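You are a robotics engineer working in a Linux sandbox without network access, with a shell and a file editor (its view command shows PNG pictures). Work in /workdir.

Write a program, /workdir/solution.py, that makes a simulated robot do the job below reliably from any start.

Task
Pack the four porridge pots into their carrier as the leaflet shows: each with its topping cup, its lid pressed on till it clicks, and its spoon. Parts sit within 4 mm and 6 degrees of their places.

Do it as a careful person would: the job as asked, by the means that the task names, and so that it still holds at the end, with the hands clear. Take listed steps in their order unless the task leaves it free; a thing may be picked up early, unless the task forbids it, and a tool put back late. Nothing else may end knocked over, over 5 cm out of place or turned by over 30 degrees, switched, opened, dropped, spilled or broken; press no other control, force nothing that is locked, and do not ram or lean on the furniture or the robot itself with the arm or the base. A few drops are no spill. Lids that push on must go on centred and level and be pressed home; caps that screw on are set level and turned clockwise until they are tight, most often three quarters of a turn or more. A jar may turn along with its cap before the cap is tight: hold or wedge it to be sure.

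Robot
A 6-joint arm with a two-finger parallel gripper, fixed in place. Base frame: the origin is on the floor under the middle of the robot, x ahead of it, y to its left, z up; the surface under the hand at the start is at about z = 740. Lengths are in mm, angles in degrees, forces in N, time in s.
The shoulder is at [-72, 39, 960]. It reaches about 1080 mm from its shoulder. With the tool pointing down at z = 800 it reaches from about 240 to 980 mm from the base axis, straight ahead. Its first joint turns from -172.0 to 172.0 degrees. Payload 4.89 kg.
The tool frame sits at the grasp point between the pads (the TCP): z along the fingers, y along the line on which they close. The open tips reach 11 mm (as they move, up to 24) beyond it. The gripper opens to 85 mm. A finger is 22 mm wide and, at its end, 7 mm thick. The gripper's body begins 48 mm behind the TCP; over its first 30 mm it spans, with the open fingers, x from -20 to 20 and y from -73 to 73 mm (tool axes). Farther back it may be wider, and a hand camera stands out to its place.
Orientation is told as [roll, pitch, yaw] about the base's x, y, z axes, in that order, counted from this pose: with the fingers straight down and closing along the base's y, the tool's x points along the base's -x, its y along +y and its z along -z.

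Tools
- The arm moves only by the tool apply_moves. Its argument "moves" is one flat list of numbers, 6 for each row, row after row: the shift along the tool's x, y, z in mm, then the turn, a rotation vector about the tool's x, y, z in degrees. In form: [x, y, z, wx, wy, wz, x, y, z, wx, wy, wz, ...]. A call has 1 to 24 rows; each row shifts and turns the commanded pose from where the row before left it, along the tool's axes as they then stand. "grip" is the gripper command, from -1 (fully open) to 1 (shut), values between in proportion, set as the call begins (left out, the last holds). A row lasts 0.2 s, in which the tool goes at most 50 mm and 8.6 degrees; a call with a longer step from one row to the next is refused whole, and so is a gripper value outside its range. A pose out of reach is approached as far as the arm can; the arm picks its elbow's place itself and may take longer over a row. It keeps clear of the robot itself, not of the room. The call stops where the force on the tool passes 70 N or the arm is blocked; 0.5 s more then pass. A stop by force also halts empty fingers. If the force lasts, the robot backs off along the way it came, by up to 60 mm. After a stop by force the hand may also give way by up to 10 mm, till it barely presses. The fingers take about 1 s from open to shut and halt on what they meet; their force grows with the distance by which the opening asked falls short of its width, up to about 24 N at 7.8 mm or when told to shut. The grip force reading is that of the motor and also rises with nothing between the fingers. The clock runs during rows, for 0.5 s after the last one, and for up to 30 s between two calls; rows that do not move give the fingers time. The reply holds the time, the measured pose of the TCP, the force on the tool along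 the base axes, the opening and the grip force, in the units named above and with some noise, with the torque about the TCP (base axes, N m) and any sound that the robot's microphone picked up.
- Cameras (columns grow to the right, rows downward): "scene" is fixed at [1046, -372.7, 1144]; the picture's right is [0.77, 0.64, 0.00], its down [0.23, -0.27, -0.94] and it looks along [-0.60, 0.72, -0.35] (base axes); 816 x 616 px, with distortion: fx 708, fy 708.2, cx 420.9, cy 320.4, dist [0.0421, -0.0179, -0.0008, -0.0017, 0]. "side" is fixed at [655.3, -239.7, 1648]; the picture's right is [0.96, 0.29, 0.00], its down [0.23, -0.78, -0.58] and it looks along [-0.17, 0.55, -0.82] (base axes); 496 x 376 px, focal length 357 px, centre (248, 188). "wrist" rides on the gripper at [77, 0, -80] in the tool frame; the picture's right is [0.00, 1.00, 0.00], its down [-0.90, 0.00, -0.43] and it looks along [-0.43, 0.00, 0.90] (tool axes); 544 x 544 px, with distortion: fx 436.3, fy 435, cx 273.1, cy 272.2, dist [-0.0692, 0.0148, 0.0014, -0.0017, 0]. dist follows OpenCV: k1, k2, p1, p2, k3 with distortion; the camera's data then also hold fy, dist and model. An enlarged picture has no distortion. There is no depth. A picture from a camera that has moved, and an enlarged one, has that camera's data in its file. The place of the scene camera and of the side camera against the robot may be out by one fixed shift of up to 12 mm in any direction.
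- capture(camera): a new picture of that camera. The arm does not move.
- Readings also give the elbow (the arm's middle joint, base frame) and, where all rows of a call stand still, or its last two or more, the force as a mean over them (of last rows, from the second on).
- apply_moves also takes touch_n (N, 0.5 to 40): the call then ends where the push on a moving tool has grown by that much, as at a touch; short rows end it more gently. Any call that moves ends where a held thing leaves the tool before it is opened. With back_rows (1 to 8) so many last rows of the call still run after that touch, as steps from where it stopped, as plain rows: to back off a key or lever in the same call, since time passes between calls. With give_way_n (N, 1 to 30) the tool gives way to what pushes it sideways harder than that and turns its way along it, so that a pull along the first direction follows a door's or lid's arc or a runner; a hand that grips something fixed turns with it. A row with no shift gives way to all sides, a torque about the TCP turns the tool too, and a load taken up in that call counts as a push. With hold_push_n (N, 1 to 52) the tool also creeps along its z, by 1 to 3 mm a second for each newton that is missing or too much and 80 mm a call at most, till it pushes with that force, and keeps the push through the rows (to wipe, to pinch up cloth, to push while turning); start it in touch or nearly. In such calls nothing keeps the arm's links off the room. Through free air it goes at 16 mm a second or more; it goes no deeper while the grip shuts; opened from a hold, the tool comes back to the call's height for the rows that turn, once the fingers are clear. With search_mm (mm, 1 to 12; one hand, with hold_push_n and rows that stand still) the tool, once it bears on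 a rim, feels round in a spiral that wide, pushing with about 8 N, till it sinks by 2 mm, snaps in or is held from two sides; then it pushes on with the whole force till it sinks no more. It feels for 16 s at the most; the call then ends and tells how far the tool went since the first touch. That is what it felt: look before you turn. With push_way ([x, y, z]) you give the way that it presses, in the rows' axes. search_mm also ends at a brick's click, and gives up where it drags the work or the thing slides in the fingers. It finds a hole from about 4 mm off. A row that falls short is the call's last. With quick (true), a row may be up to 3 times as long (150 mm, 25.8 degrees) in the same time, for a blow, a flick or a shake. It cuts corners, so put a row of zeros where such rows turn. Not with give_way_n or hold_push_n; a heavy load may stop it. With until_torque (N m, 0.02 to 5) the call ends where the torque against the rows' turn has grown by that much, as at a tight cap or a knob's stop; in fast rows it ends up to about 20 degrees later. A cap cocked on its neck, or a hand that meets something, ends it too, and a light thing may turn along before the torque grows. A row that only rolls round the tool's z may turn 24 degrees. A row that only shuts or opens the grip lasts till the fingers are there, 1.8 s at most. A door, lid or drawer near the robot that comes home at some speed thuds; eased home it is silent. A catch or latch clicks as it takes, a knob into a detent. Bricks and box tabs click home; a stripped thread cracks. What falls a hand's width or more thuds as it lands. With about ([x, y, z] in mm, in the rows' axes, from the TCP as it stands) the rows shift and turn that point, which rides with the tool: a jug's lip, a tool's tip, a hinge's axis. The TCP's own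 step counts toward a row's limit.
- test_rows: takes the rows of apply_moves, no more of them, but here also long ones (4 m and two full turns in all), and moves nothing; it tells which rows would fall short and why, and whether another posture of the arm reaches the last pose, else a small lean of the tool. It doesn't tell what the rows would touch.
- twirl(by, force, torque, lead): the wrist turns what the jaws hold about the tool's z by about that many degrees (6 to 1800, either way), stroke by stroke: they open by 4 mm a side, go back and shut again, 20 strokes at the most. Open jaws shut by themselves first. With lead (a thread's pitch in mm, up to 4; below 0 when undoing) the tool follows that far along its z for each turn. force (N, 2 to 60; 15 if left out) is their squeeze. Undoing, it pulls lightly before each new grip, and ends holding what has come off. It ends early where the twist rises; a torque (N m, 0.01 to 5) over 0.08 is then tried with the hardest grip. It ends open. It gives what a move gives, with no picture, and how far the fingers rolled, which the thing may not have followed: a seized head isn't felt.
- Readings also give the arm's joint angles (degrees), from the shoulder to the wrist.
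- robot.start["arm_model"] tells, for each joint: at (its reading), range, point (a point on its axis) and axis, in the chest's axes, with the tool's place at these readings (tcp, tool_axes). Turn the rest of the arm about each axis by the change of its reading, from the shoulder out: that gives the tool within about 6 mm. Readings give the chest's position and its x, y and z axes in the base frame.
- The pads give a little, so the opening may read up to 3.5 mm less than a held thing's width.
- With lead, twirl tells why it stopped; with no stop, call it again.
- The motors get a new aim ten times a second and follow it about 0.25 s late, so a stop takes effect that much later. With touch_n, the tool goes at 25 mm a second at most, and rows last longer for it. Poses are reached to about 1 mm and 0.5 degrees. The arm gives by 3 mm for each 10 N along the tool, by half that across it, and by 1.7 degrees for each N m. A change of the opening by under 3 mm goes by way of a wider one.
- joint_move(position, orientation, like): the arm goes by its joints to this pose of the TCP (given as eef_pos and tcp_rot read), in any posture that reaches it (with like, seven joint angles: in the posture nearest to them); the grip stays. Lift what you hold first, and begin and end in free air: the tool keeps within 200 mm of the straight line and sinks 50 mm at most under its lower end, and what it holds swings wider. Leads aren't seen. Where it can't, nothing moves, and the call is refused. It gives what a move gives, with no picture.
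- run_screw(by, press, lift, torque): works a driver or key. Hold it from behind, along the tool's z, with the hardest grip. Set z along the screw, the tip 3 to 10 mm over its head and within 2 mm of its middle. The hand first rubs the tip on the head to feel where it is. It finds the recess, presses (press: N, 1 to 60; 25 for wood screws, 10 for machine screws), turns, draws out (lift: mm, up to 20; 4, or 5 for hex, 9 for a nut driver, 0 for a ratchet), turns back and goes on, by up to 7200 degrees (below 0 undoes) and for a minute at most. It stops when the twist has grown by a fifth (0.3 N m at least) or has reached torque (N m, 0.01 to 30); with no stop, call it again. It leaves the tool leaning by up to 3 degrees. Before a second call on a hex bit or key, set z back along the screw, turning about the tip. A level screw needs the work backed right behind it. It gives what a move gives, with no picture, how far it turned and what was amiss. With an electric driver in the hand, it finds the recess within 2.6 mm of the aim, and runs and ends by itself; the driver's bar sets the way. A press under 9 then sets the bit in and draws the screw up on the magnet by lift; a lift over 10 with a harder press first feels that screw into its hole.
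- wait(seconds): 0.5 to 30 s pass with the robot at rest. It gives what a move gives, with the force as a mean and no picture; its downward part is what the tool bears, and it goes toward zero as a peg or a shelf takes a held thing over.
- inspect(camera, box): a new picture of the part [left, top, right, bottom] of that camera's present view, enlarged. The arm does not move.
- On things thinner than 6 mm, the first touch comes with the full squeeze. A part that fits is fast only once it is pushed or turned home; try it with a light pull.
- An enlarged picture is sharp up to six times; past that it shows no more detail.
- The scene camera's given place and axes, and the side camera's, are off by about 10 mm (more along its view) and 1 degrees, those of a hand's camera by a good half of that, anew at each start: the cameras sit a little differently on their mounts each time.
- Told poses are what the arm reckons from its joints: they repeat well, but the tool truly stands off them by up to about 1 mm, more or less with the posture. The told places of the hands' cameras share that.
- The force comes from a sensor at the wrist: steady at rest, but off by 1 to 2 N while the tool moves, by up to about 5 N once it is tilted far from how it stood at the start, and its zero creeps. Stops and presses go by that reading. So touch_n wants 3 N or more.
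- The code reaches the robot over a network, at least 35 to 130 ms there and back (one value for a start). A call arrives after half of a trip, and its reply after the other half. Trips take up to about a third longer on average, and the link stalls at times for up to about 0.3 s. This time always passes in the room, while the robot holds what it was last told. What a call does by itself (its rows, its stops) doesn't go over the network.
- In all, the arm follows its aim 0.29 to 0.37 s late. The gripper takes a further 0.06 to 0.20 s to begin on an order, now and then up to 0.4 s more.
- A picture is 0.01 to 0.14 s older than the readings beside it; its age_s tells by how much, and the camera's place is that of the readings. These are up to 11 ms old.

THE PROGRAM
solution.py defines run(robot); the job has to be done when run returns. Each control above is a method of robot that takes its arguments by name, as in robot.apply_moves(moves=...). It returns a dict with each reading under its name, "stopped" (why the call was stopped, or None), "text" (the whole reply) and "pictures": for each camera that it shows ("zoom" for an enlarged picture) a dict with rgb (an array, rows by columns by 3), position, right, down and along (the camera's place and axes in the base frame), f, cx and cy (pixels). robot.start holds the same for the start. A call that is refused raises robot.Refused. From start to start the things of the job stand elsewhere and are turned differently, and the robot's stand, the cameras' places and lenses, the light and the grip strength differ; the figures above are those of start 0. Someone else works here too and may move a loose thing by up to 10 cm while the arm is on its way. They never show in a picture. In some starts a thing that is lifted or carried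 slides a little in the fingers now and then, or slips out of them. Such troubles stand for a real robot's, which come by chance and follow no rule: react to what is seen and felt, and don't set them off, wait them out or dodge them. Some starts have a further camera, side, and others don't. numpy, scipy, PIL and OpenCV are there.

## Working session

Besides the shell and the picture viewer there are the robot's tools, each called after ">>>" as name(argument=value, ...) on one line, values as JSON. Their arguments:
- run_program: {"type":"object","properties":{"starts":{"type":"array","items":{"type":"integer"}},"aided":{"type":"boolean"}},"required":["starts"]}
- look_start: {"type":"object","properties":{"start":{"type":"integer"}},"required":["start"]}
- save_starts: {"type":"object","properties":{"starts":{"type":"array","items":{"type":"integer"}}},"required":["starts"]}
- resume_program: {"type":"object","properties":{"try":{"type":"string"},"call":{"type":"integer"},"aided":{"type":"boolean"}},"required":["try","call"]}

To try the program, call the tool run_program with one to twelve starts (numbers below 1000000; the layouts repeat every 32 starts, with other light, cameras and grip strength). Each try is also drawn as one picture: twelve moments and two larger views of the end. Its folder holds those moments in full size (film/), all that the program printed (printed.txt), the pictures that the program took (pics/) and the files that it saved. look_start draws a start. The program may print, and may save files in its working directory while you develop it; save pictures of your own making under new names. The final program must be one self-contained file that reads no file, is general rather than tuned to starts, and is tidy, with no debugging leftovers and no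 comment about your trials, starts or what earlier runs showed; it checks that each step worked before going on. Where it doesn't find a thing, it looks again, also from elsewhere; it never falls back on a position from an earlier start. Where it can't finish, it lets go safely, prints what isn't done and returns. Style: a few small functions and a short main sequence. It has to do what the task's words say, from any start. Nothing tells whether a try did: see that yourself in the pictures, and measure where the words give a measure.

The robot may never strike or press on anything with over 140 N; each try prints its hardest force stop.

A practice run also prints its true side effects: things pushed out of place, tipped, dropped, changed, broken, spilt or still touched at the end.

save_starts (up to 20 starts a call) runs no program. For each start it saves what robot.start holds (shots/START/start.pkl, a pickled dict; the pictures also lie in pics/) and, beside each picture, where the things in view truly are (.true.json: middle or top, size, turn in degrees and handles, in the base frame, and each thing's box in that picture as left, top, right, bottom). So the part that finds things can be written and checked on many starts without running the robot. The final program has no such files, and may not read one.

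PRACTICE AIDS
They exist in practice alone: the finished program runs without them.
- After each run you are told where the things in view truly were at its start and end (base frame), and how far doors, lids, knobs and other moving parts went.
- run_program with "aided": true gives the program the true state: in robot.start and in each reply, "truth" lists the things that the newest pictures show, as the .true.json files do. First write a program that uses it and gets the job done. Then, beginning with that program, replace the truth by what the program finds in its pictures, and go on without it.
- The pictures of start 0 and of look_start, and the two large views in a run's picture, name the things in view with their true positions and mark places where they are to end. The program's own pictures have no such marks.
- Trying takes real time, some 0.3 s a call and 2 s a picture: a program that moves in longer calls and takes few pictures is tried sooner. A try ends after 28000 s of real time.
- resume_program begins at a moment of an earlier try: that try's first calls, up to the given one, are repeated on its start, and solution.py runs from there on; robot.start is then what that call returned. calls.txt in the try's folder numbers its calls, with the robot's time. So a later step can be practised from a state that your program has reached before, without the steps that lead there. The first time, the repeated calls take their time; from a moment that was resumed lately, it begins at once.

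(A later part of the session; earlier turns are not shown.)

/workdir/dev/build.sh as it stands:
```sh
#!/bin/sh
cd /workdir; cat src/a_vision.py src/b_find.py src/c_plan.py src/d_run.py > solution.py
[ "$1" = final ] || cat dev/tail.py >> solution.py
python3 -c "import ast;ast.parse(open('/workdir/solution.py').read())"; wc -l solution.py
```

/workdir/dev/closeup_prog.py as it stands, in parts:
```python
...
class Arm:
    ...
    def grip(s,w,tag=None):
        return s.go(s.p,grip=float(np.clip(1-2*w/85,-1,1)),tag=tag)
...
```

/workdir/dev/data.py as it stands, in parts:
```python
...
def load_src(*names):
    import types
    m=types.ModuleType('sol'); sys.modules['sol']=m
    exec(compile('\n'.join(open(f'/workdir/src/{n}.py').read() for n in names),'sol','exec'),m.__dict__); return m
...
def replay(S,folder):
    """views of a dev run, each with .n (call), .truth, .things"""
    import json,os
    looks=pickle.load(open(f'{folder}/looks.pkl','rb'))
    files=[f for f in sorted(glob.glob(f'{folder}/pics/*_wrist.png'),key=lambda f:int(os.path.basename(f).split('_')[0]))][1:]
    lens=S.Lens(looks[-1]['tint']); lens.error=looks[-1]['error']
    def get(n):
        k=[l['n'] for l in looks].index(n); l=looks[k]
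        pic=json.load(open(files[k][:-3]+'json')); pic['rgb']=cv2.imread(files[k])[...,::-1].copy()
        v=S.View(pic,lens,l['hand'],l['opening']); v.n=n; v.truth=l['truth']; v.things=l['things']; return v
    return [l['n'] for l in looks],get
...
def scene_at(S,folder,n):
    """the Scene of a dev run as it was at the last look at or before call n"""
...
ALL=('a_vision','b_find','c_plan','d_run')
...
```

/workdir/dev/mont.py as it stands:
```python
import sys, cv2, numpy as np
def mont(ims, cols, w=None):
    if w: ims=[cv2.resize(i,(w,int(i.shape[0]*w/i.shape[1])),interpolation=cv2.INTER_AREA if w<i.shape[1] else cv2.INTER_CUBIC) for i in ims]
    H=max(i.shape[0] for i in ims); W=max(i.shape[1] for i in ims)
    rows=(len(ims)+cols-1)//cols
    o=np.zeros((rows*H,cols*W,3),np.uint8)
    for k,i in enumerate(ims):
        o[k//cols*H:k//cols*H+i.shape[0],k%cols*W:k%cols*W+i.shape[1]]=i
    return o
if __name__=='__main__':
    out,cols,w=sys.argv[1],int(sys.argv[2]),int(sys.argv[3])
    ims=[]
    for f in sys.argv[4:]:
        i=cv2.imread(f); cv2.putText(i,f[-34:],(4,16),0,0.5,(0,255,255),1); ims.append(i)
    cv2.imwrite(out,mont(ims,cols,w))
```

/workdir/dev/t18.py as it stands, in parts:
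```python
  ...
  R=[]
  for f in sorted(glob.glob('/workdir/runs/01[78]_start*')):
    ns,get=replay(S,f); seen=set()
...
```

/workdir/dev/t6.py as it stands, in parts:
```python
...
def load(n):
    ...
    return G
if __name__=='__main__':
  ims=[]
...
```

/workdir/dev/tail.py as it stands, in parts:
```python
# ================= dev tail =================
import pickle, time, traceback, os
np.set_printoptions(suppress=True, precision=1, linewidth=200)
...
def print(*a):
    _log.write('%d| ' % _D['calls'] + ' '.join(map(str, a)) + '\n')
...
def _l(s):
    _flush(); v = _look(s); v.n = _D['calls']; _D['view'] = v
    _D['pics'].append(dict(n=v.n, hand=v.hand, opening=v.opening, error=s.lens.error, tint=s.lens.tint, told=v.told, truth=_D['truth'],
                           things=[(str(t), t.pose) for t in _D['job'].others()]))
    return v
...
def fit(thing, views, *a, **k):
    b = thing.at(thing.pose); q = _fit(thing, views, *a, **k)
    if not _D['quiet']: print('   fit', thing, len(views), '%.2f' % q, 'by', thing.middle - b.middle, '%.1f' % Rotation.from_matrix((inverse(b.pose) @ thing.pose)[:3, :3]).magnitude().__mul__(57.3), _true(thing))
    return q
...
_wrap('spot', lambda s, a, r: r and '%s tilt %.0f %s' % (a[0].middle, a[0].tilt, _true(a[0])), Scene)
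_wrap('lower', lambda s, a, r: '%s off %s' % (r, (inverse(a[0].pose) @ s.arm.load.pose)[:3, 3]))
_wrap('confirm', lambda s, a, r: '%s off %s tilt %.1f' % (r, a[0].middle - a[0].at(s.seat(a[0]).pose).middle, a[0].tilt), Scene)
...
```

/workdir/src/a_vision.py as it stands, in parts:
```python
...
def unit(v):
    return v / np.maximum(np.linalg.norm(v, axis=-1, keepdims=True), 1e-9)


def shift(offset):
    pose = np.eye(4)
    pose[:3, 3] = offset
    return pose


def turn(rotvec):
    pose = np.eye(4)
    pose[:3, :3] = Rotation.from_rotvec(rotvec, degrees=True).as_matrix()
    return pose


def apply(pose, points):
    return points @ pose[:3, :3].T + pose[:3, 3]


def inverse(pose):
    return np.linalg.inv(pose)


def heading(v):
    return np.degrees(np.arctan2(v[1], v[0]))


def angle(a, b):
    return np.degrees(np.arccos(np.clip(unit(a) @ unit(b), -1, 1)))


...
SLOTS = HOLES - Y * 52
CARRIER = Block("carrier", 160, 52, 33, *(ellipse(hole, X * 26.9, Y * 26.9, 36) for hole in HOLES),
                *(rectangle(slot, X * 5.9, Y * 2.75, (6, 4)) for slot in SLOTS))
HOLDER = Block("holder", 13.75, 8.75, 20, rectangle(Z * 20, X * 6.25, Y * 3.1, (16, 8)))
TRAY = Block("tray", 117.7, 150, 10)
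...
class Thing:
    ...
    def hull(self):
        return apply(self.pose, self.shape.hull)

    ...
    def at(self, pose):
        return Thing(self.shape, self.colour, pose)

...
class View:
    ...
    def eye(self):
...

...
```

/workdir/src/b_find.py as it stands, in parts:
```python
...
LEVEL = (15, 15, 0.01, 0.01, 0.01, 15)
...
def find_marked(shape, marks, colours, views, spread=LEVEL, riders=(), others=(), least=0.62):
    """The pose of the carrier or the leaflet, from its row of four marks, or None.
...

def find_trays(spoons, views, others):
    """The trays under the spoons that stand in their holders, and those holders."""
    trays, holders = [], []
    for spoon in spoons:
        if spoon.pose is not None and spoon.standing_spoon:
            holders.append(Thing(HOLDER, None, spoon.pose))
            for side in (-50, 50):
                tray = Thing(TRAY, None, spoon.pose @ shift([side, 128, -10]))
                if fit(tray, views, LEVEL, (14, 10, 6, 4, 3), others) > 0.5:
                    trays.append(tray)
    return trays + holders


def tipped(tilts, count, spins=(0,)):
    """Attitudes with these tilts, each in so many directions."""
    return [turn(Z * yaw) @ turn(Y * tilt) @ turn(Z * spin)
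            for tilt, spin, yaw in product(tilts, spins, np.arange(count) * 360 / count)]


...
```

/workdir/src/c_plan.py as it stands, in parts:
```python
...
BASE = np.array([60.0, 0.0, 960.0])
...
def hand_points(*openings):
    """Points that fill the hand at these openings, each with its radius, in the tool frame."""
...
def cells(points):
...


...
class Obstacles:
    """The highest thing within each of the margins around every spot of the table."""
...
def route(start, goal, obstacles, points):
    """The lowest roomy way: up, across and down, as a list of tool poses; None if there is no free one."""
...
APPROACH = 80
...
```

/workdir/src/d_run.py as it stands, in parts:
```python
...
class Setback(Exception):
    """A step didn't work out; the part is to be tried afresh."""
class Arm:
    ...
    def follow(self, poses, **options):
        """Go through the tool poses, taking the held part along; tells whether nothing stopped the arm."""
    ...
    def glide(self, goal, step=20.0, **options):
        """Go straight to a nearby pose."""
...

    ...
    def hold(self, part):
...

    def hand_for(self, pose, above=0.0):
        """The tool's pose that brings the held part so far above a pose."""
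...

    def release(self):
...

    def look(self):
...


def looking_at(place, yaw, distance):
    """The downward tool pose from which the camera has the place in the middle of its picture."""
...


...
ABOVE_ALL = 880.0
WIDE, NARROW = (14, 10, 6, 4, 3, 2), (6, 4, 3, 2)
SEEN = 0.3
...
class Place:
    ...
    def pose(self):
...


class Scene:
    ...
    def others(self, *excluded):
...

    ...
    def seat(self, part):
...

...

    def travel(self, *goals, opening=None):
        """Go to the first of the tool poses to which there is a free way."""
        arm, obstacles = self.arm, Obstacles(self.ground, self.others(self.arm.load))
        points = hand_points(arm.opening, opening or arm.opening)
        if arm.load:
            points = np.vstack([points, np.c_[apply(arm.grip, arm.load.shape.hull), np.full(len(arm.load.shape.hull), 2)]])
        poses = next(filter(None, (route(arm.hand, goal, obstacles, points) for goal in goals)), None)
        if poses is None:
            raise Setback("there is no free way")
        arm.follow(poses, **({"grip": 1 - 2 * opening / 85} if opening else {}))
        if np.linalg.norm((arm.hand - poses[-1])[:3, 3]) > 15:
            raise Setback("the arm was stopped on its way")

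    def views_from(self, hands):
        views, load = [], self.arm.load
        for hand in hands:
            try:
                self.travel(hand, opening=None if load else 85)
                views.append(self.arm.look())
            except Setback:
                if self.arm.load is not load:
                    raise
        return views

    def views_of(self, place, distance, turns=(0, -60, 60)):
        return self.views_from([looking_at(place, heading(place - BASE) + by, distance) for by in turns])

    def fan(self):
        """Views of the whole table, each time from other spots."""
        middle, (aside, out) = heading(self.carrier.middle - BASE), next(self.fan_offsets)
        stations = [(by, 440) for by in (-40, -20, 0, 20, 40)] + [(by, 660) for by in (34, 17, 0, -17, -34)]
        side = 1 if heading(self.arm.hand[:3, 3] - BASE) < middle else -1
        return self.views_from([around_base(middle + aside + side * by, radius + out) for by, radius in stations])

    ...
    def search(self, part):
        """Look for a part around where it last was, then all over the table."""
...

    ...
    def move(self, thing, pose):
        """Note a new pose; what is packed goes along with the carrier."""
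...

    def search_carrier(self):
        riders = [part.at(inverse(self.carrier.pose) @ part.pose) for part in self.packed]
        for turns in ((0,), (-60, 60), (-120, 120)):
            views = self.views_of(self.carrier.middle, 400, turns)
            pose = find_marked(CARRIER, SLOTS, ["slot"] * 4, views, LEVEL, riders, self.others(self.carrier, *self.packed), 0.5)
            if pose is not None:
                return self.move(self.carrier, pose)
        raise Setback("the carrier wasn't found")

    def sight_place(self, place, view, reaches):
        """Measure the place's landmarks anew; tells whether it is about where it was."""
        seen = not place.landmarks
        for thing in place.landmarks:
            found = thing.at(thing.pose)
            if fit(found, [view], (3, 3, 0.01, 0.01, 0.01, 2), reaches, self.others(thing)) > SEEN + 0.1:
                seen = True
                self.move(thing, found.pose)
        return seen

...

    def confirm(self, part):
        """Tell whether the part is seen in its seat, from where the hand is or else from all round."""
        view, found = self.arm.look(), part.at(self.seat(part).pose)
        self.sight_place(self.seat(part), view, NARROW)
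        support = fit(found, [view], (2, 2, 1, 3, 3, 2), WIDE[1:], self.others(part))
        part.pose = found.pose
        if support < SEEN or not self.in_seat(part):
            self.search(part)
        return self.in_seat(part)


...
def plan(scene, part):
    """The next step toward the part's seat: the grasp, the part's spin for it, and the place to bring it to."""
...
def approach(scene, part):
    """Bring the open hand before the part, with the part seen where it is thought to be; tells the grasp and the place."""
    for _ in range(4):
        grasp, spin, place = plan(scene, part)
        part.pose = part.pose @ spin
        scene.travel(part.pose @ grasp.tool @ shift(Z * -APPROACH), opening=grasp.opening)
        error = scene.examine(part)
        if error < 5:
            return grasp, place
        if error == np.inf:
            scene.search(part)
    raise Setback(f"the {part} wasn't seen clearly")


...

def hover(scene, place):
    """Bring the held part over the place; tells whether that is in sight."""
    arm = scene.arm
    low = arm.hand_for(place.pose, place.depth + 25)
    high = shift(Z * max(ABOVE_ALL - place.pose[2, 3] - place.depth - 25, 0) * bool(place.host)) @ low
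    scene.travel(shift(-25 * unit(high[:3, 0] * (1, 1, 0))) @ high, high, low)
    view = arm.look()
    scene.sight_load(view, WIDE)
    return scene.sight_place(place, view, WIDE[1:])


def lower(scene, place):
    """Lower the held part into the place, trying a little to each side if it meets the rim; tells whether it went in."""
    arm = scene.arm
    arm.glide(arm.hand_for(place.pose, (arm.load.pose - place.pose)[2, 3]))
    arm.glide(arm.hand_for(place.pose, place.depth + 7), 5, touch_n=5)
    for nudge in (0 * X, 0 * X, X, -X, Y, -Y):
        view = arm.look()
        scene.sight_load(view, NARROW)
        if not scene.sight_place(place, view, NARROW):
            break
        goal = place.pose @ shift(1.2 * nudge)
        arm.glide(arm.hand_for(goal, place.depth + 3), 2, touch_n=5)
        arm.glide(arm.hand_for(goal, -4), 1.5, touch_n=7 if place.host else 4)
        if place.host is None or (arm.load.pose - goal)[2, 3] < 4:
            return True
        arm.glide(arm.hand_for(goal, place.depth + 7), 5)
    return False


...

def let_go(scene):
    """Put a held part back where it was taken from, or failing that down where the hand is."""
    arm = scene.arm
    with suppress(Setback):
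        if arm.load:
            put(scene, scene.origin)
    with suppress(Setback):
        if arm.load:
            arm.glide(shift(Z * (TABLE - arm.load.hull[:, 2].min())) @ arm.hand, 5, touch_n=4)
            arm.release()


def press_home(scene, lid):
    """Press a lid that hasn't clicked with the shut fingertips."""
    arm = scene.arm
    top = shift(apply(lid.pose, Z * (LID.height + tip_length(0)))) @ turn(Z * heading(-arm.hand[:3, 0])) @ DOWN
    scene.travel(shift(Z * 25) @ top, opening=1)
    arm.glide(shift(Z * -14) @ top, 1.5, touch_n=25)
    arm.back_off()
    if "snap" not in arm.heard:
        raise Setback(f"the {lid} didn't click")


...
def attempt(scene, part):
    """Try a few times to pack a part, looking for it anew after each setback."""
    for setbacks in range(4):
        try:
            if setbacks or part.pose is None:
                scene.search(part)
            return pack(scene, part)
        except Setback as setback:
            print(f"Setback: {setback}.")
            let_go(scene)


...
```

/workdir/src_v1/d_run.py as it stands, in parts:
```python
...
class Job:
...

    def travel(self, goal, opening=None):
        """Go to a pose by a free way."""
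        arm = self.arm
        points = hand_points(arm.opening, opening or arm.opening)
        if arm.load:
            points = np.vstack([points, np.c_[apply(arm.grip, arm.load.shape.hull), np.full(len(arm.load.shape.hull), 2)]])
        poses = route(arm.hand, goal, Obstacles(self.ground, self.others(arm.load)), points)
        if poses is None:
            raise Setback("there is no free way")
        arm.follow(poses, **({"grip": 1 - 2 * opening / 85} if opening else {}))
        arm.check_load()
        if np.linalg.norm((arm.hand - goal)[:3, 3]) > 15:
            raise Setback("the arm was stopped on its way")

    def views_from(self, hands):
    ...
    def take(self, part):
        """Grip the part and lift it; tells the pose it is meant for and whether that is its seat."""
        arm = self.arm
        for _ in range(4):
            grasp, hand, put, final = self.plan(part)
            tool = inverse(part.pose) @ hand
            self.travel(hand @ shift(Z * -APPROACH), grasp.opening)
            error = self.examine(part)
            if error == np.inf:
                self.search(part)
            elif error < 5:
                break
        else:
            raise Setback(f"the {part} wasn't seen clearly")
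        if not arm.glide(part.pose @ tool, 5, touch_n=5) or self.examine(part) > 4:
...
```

View /workdir/view/a.png

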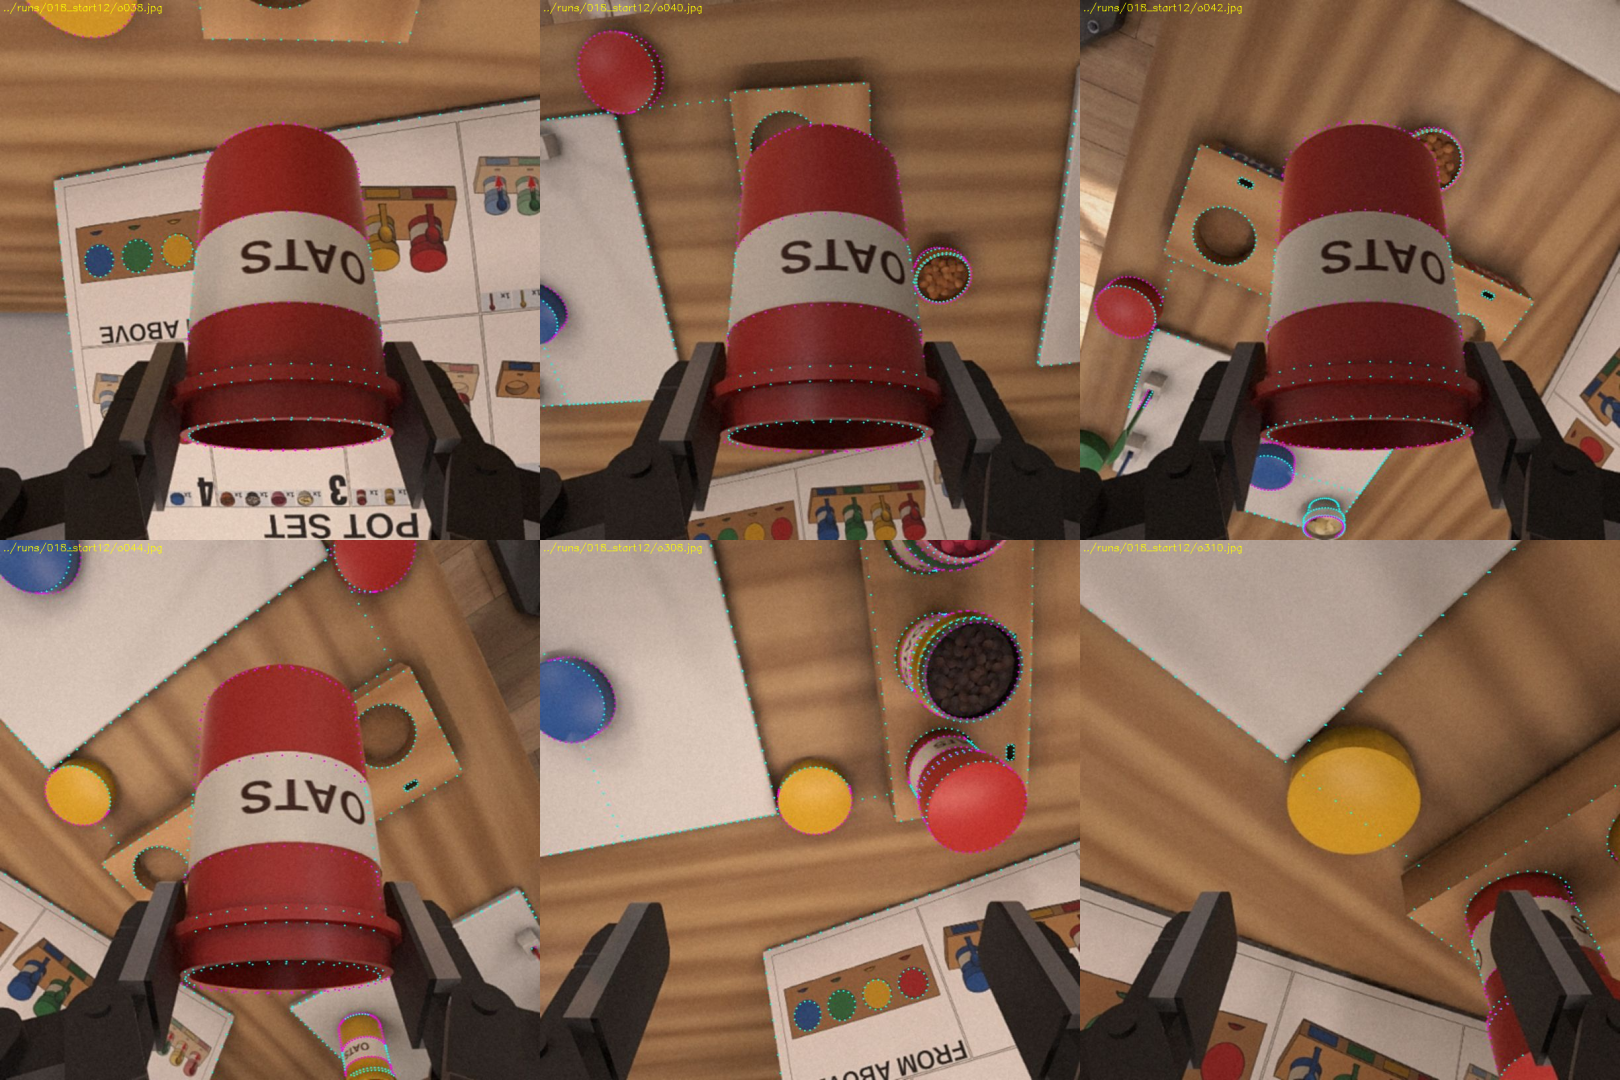

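```bash
cd /workdir && python3 - <<'E'
def rep(a,b,n=1):
    global s
    assert s.count(a)==n,(s.count(a),a)
    s=s.replace(a,b)
def block(a,b,new):
    global s
    i=s.index(a); j=s.index(b,i); s=s[:i]+new+s[j:]
s=open('src/b_find.py').read()
block("def find_trays(","def tipped(",'''def find_trays(spoons, views, others):
    """The holders in which the spoons stand, and the trays that have them on their left or right."""
    found = []
    for spoon in spoons:
        if spoon.pose is not None and spoon.standing_spoon:
            foot = shift(spoon.pose[:3, 3]) @ turn(Z * heading(spoon.pose[:3, 0]))
            trays = [Thing(TRAY, None, foot @ shift([side, 128, -10])) for side in (-50, 50)]
            supports = [fit(tray, views, LEVEL, (14, 10, 6, 4, 3), others) for tray in trays]
            found += [Thing(HOLDER, None, foot)] + [trays[np.argmax(supports)]] * int(max(supports) > 0.5)
    return found


''')
open('src/b_find.py','w').write(s)
s=open('src/d_run.py').read()
block("    def views_from(self","    def fan(self",'''    def views_from(self, hands):
        views = []
        for hand in hands:
            with suppress(Setback):
                self.travel(hand, 85)
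                views.append(self.arm.look())
        return views

    def views_of(self, place, distance, turns=(0, -60, 60)):
        """Views from several sides of a place, or of the nearest spot that is easy to reach."""
        out = (place - BASE) * (1, 1, 0)
        aim = place - out + unit(out) * np.clip(np.linalg.norm(out), 430, 790)
        return self.views_from([looking_at(aim, heading(out) + by, distance) for by in turns])

''')
block("    def travel(self","    def views_from(self",'''    def travel(self, goal, opening=None):
        """Go to a tool pose by a free way."""
        arm, obstacles = self.arm, Obstacles(self.ground, self.others(self.arm.load))
        points = hand_points(arm.opening, opening or arm.opening)
        if arm.load:
            points = np.vstack([points, np.c_[apply(arm.grip, arm.load.shape.hull), np.full(len(arm.load.shape.hull), 2)]])
        poses = route(arm.hand, goal, obstacles, points)
        if poses is None:
            raise Setback("there is no free way")
        arm.follow(poses, **({"grip": 1 - 2 * opening / 85} if opening else {}))
        if np.linalg.norm((arm.hand - goal)[:3, 3]) > 15:
            raise Setback("the arm was stopped on its way")

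''')
block("    def search_carrier(self","    def sight_place(self",'''    def search_carrier(self):
        """Make sure of the carrier: where it last was, else by its slots."""
        riders, views = [part.at(inverse(self.carrier.pose) @ part.pose) for part in self.packed], []
        for by in (0, -80, 80):
            views += self.views_of(self.carrier.middle, 360, (by,))
            found = self.carrier.at(self.carrier.pose)
            if fit(found, views, LEVEL, WIDE, self.others(self.carrier)) < 0.55:
                found.pose = find_marked(CARRIER, SLOTS, ["slot"] * 4, views, LEVEL, riders, self.others(self.carrier, *self.packed), 0.5)
            if found.pose is not None:
                return self.move(self.carrier, found.pose)
        raise Setback("the carrier wasn't found")

''')
block("    def sight_place(self","    def confirm(self",'''    def sight_place(self, place, view):
        """Measure the place's landmarks anew; tells whether it is about where it was."""
        seen = not place.landmarks
        for thing in place.landmarks:
            found = thing.at(thing.pose)
            if fit(found, [view], (3, 3, 0.01, 0.01, 0.01, 2), WIDE[1:], self.others(thing)) > SEEN + 0.05:
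                seen = True
                self.move(thing, found.pose)
        return seen

    def sight_load(self, view):
        """Measure how the part sits in the fingers: it can slide along the pads and turn between them."""
        part, across = self.arm.load, abs(self.arm.grip[1, :3])
        fit(part, [view], np.r_[2.5 - 1.8 * across, 0.8 + 3 * across], WIDE, self.others(part))
        self.arm.hold(part)

''')
rep("self.sight_place(self.seat(part), view, NARROW)","self.sight_place(self.seat(part), view)")
rep("WIDE, NARROW = (14, 10, 6, 4, 3, 2), (6, 4, 3, 2)","WIDE = (14, 10, 6, 4, 3, 2)")
rep("@ shift(Z * -APPROACH), opening=grasp.opening)","@ shift(Z * -APPROACH), grasp.opening)")
rep("scene.travel(shift(Z * 25) @ top, opening=1)","scene.travel(shift(Z * 25) @ top, 1)")
block("def hover(scene","def let_go(scene",'''def hover(scene, place):
    """Bring the held part over the place and measure both. A spoon's tip shows well only from higher up."""
    arm = scene.arm
    scene.travel(arm.hand_for(place.pose, place.depth + (65 if arm.load.standing_spoon else 25)))
    view = arm.look()
    scene.sight_load(view)
    if not scene.sight_place(place, view):
        raise Setback(f"the place for the {arm.load} isn't where it was")


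def lower(arm, place, aside):
    """Lower the held part into the place; tells whether it went in."""
    goal = place.pose @ shift(aside)
    arm.glide(arm.hand_for(goal, place.depth + 12), 5, touch_n=5)
    arm.glide(arm.hand_for(goal, place.depth + 3), 2, touch_n=5)
    arm.glide(arm.hand_for(goal, -4), 1.5, touch_n=7 if place.host else 4)
    return place.host is None or (arm.load.pose - goal)[2, 3] < 4


def put(scene, place):
    """Put the held part into the place, trying a little to each side if it meets the rim."""
    for aside in (0 * X, 0 * X, X, -X, Y, -Y):
        hover(scene, place)
        if lower(scene.arm, place, 1.2 * aside):
            return scene.arm.release()
    raise Setback(f"the {scene.arm.load} didn't go in")


''')
rep('''            if setbacks or part.pose is None:
                scene.search(part)
''','''            if setbacks or part.pose is None:
                scene.search(part)
                scene.search_carrier()
''')
open('src/d_run.py','w').write(s)
s=open('dev/tail.py').read()
rep("(inverse(a[0].pose) @ s.arm.load.pose)[:3, 3]","(inverse(a[0].pose) @ s.load.pose)[:3, 3]")
rep("things=[(str(t), t.pose)","load=str(s.load), by=sys._getframe(1).f_code.co_name, things=[(str(t), t.pose)")
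rep("import pickle,","import sys, pickle,")
open('dev/tail.py','w').write(s)
E
sh dev/build.sh; grep -n "standing_spoon" src/*.py | cut -c1-160
```

```text
1348 solution.py
src/a_vision.py:207:    def standing_spoon(self):
src/b_find.py:63:        if spoon.pose is not None and spoon.standing_spoon:
src/b_find.py:93:    return (6, 6, 0.01, 2.5, 2.5, 15) if part.standing_spoon else LOOSE
src/b_find.py:117:    lifts = [10] if thing.standing_spoon else [0, 10]
src/b_find.py:168:            holder = [Thing(HOLDER, None, guess.pose)] if guess.standing_spoon else []
src/d_run.py:341:    scene.travel(arm.hand_for(place.pose, place.depth + (65 if arm.load.standing_spoon else 25)))
```

```bash
cd /workdir && sed -i 's/(65 if arm.load.standing_spoon else 25)/(65 if arm.load.shape is SPOON else 25)/' src/d_run.py && cd dev && cat > kin.py <<'E'
"""kinematic test of the planner with random drops: kin.py kind count seed"""
from data import *
import time,collections,os
cv2.setNumThreads(1)
S=load_src(*ALL); np.set_printoptions(suppress=True,precision=0,linewidth=200)
Z=S.Z
class Arm:
    def __init__(s,hand): s.hand=hand; s.load=None; s.opening=85
    def follow(s,poses,grip=None):
        s.hand=poses[-1]
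        if grip is not None: s.opening=(1-grip)*85/2
    hand_for=S.Arm.hand_for
def start_scene(f):
    ns=[l['n'] for l in pickle.load(open(f+'/looks.pkl','rb')) if len(l['things'])>17]
    sc=scene_at(S,f,ns[0]); sc.arm=Arm(sc.arm.hand)
    trays=[t for t in sc.fixtures if t.shape is S.TRAY]
    for t in trays:
        if sum(np.linalg.norm(t.middle-u.middle)<20 for u in trays)<2 and len(trays)>4: sc.fixtures.remove(t)
    return sc
def rest(part,H,rng,n=400):
    """quasi-static settling on the height map"""
    def lift(R):
        P=(part.shape.hull-part.shape.centre)@R.T+c; k=S.cells(P); return (H[k[:,1],k[:,0]]-P[:,2]).max()
    c=part.middle*[1,1,0]; R=part.pose[:3,:3]; z=lift(R)
    for i in range(n):
        R2=S.turn(np.r_[rng.normal(0,4 if i<n*.6 else 1,2),0])[:3,:3]@R; z2=lift(R2)
        if z2<z-1e-3: R,z=R2,z2
    p=np.eye(4); p[:3,:3]=R; p[:3,3]=c+Z*z-R@part.shape.centre; part.pose=p
def simulate(sc,part,rng,log):
    arm=sc.arm
    for step in range(6):
        g,spin,place=S.plan(sc,part); part.pose=part.pose@spin; h=part.pose@g.tool
        log.append('lean%d>%s/%d'%(S.angle(g.tool[:3,2],-Z),place.host and place.host.shape.name,part.at(place.pose).tilt))
        try: sc.travel(h@S.shift(Z*-S.APPROACH),g.opening)
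        except S.Setback: raise S.Setback('no way to part')
        arm.hand=S.shift(Z*35)@h; arm.load,arm.grip,arm.opening=part,S.inverse(g.tool),g.width; part.pose=arm.hand@arm.grip
        try: sc.travel(arm.hand_for(place.pose,place.depth+(65 if part.shape is S.SPOON else 25)))
        except S.Setback: raise S.Setback('no way to place')
        part.pose=place.pose; arm.load=None; arm.hand=place.pose@g.tool@S.shift(Z*-S.APPROACH); arm.opening=g.width+9
        if place.host is sc.seat(part).host: return
        if place.host is None: rest(part,S.Obstacles(sc.ground,sc.others(part)).layers[...,0],rng)
    raise S.Setback('loop')
def advance(sc,part):
    for p in sc.parts[:sc.parts.index(part)]: p.pose=sc.seat(p).pose; sc.packed.append(p)
def top_view(sc,part,k=0.8):
    im=np.full((int(500*k),int(500*k),3),90,np.uint8); c=part.middle
    for t in sorted(sc.others(),key=lambda t:t.hull[:,2].max()+1000*(t is part)):
        P=(((t.hull-c)[:,:2]*[1,-1]+250)*k).astype(np.int32); v=int(min(255,120+(t.hull[:,2].max()-740)*1.2))
        cv2.fillConvexPoly(im,cv2.convexHull(P),(0,0,255) if t is part else (v,v,v))
    return im
def case(kind,seed,F):
    rng=np.random.default_rng(seed); f=F[rng.integers(len(F))]; sc=start_scene(f)
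    part=getattr(sc,kind+'s')[rng.integers(4)]; advance(sc,part)
    H=S.Obstacles(sc.ground,sc.others(part)).layers[...,0]; a,b=part.middle,sc.seat(part).pose[:3,3]
    while True:
        c=a+(b-a)*rng.uniform(.1,1)+np.r_[rng.normal(0,55,2),0]
        tilt=rng.choice({'pot':[0,90,90,90,180],'cup':[0,0,70,180],'lid':[0,0,90,180],'spoon':[90]}[kind])
        R=S.turn(Z*rng.uniform(0,360))@S.turn(S.Y*tilt)@S.turn(Z*rng.choice([90,-90]))
        part.pose=S.shift(c)@R@S.shift(-part.shape.centre); k=S.cells(part.hull)
        if H[k[:,1],k[:,0]].max()<775 and np.hypot(*c[:2])>400: break
    rest(part,H,rng); sc.arm.hand=S.looking_at(part.middle,S.heading(part.middle-S.BASE),330); sc.arm.opening=85
    return f,sc,part,rng
FOLDERS=sorted(glob.glob('/workdir/runs/01[78]_start*'))
if __name__=='__main__':
    kind,count,seed=sys.argv[1],int(sys.argv[2]),int(sys.argv[3]); res=collections.Counter(); tiles=[]; t0=time.time()
    for s in range(seed,seed+count):
        f,sc,part,rng=case(kind,s,FOLDERS); log=[]; head='%d %s %s tilt %d'%(s,f[-7:],part.middle,part.tilt); im=top_view(sc,part)
        try: simulate(sc,part,rng,log); res['ok%d'%len(log)]+=1
        except S.Setback as e:
            e=str(e)[-16:]; res[e]+=1; print(head,e,*log); cv2.putText(im,head,(2,14),0,.45,(0,255,255)); tiles.append(im)
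    print(kind,dict(res),'%.0fs'%(time.time()-t0))
    if tiles:
        tiles=tiles[:12]
        while len(tiles)%4: tiles.append(tiles[0]*0)
        cv2.imwrite('../view/%s.png'%kind,np.vstack([np.hstack(tiles[i:i+4]) for i in range(0,len(tiles),4)]))
E
export OMP_NUM_THREADS=1 OPENBLAS_NUM_THREADS=1; (timeout 560 python3 kin.py spoon 30 0 > /tmp/k1 2>&1 & timeout 560 python3 kin.py pot 20 0 > /tmp/k2 2>&1; wait); cat /tmp/k1 /tmp/k2 | cut -c1-200
```

```text
2 _start4 [229. 421. 743.] tilt 88 no way to part lean45>holder/0
3 _start4 [289. 500. 749.] tilt 95 can't be reached
10 _start3 [520. 352. 760.] tilt 85 can't be reached
11 _start2 [251. 657. 760.] tilt 85 can't be reached
13 _start6 [583. 435. 754.] tilt 86 can't be reached
16 start12 [710. 428. 742.] tilt 89 can't be reached
18 _start6 [362. 544. 743.] tilt 88 can't be reached
spoon {'ok2': 17, 'ok3': 6, 'no way to part': 1, "can't be reached": 6} 108s
10 _start3 [546. 712. 783.] tilt 72 can't be reached
pot {'ok1': 9, 'ok2': 10, "can't be reached": 1} 22s
```

View /workdir/view/spoon.png

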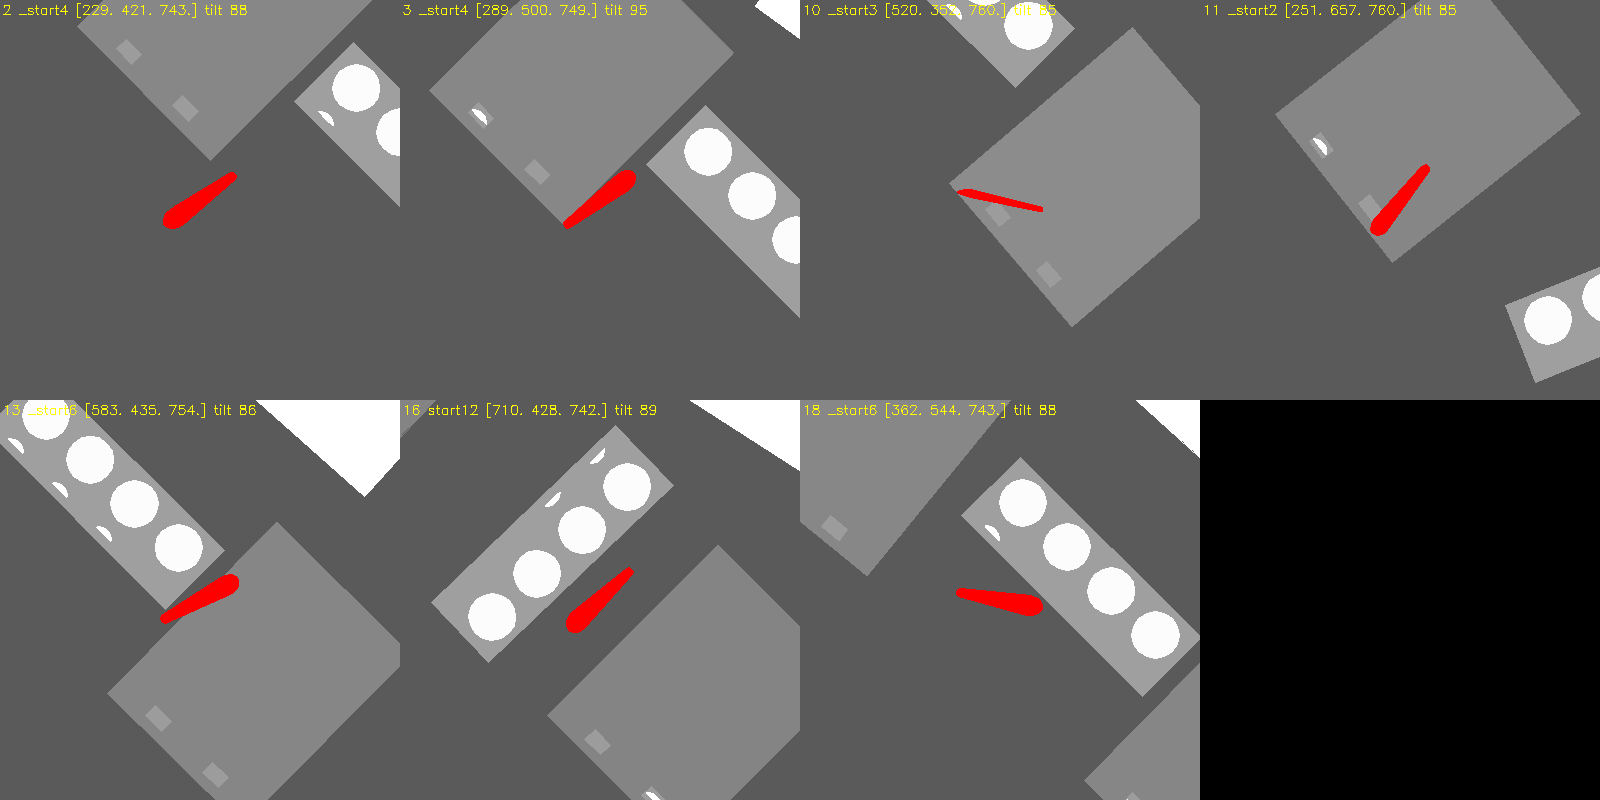

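```bash
cd /workdir && sed -n '170,178p' runs/017_start7/calls.txt | cut -c1-330; grep -c . runs/017_start7/calls.txt; grep -h "as much as" runs/0*/printed.txt | head -3 | cut -c1-300; python3 -c "import mujoco" 2>&1 | tail -1
```

```text
170 360.2 s capture
171 373.5 s apply_moves
172 373.6 s capture
173 377.8 s apply_moves
174 378.0 s capture
175 379.3 s apply_moves
176 381.5 s apply_moves
177 383.3 s apply_moves
178 388.3 s apply_moves
354
```

```bash
cd /workdir && ls && wc -l src/* && cat dev/build.sh
```

```text
dev
pics
runs
shots
solution.py
src
src_v1
start0
view
  437 src/a_vision.py
  174 src/b_find.py
  213 src/c_plan.py
  433 src/d_run.py
 1257 total
#!/bin/sh
cd /workdir; cat src/a_vision.py src/b_find.py src/c_plan.py src/d_run.py > solution.py
[ "$1" = final ] || cat dev/tail.py >> solution.py
python3 -c "import ast;ast.parse(open('/workdir/solution.py').read())"; wc -l solution.py
```

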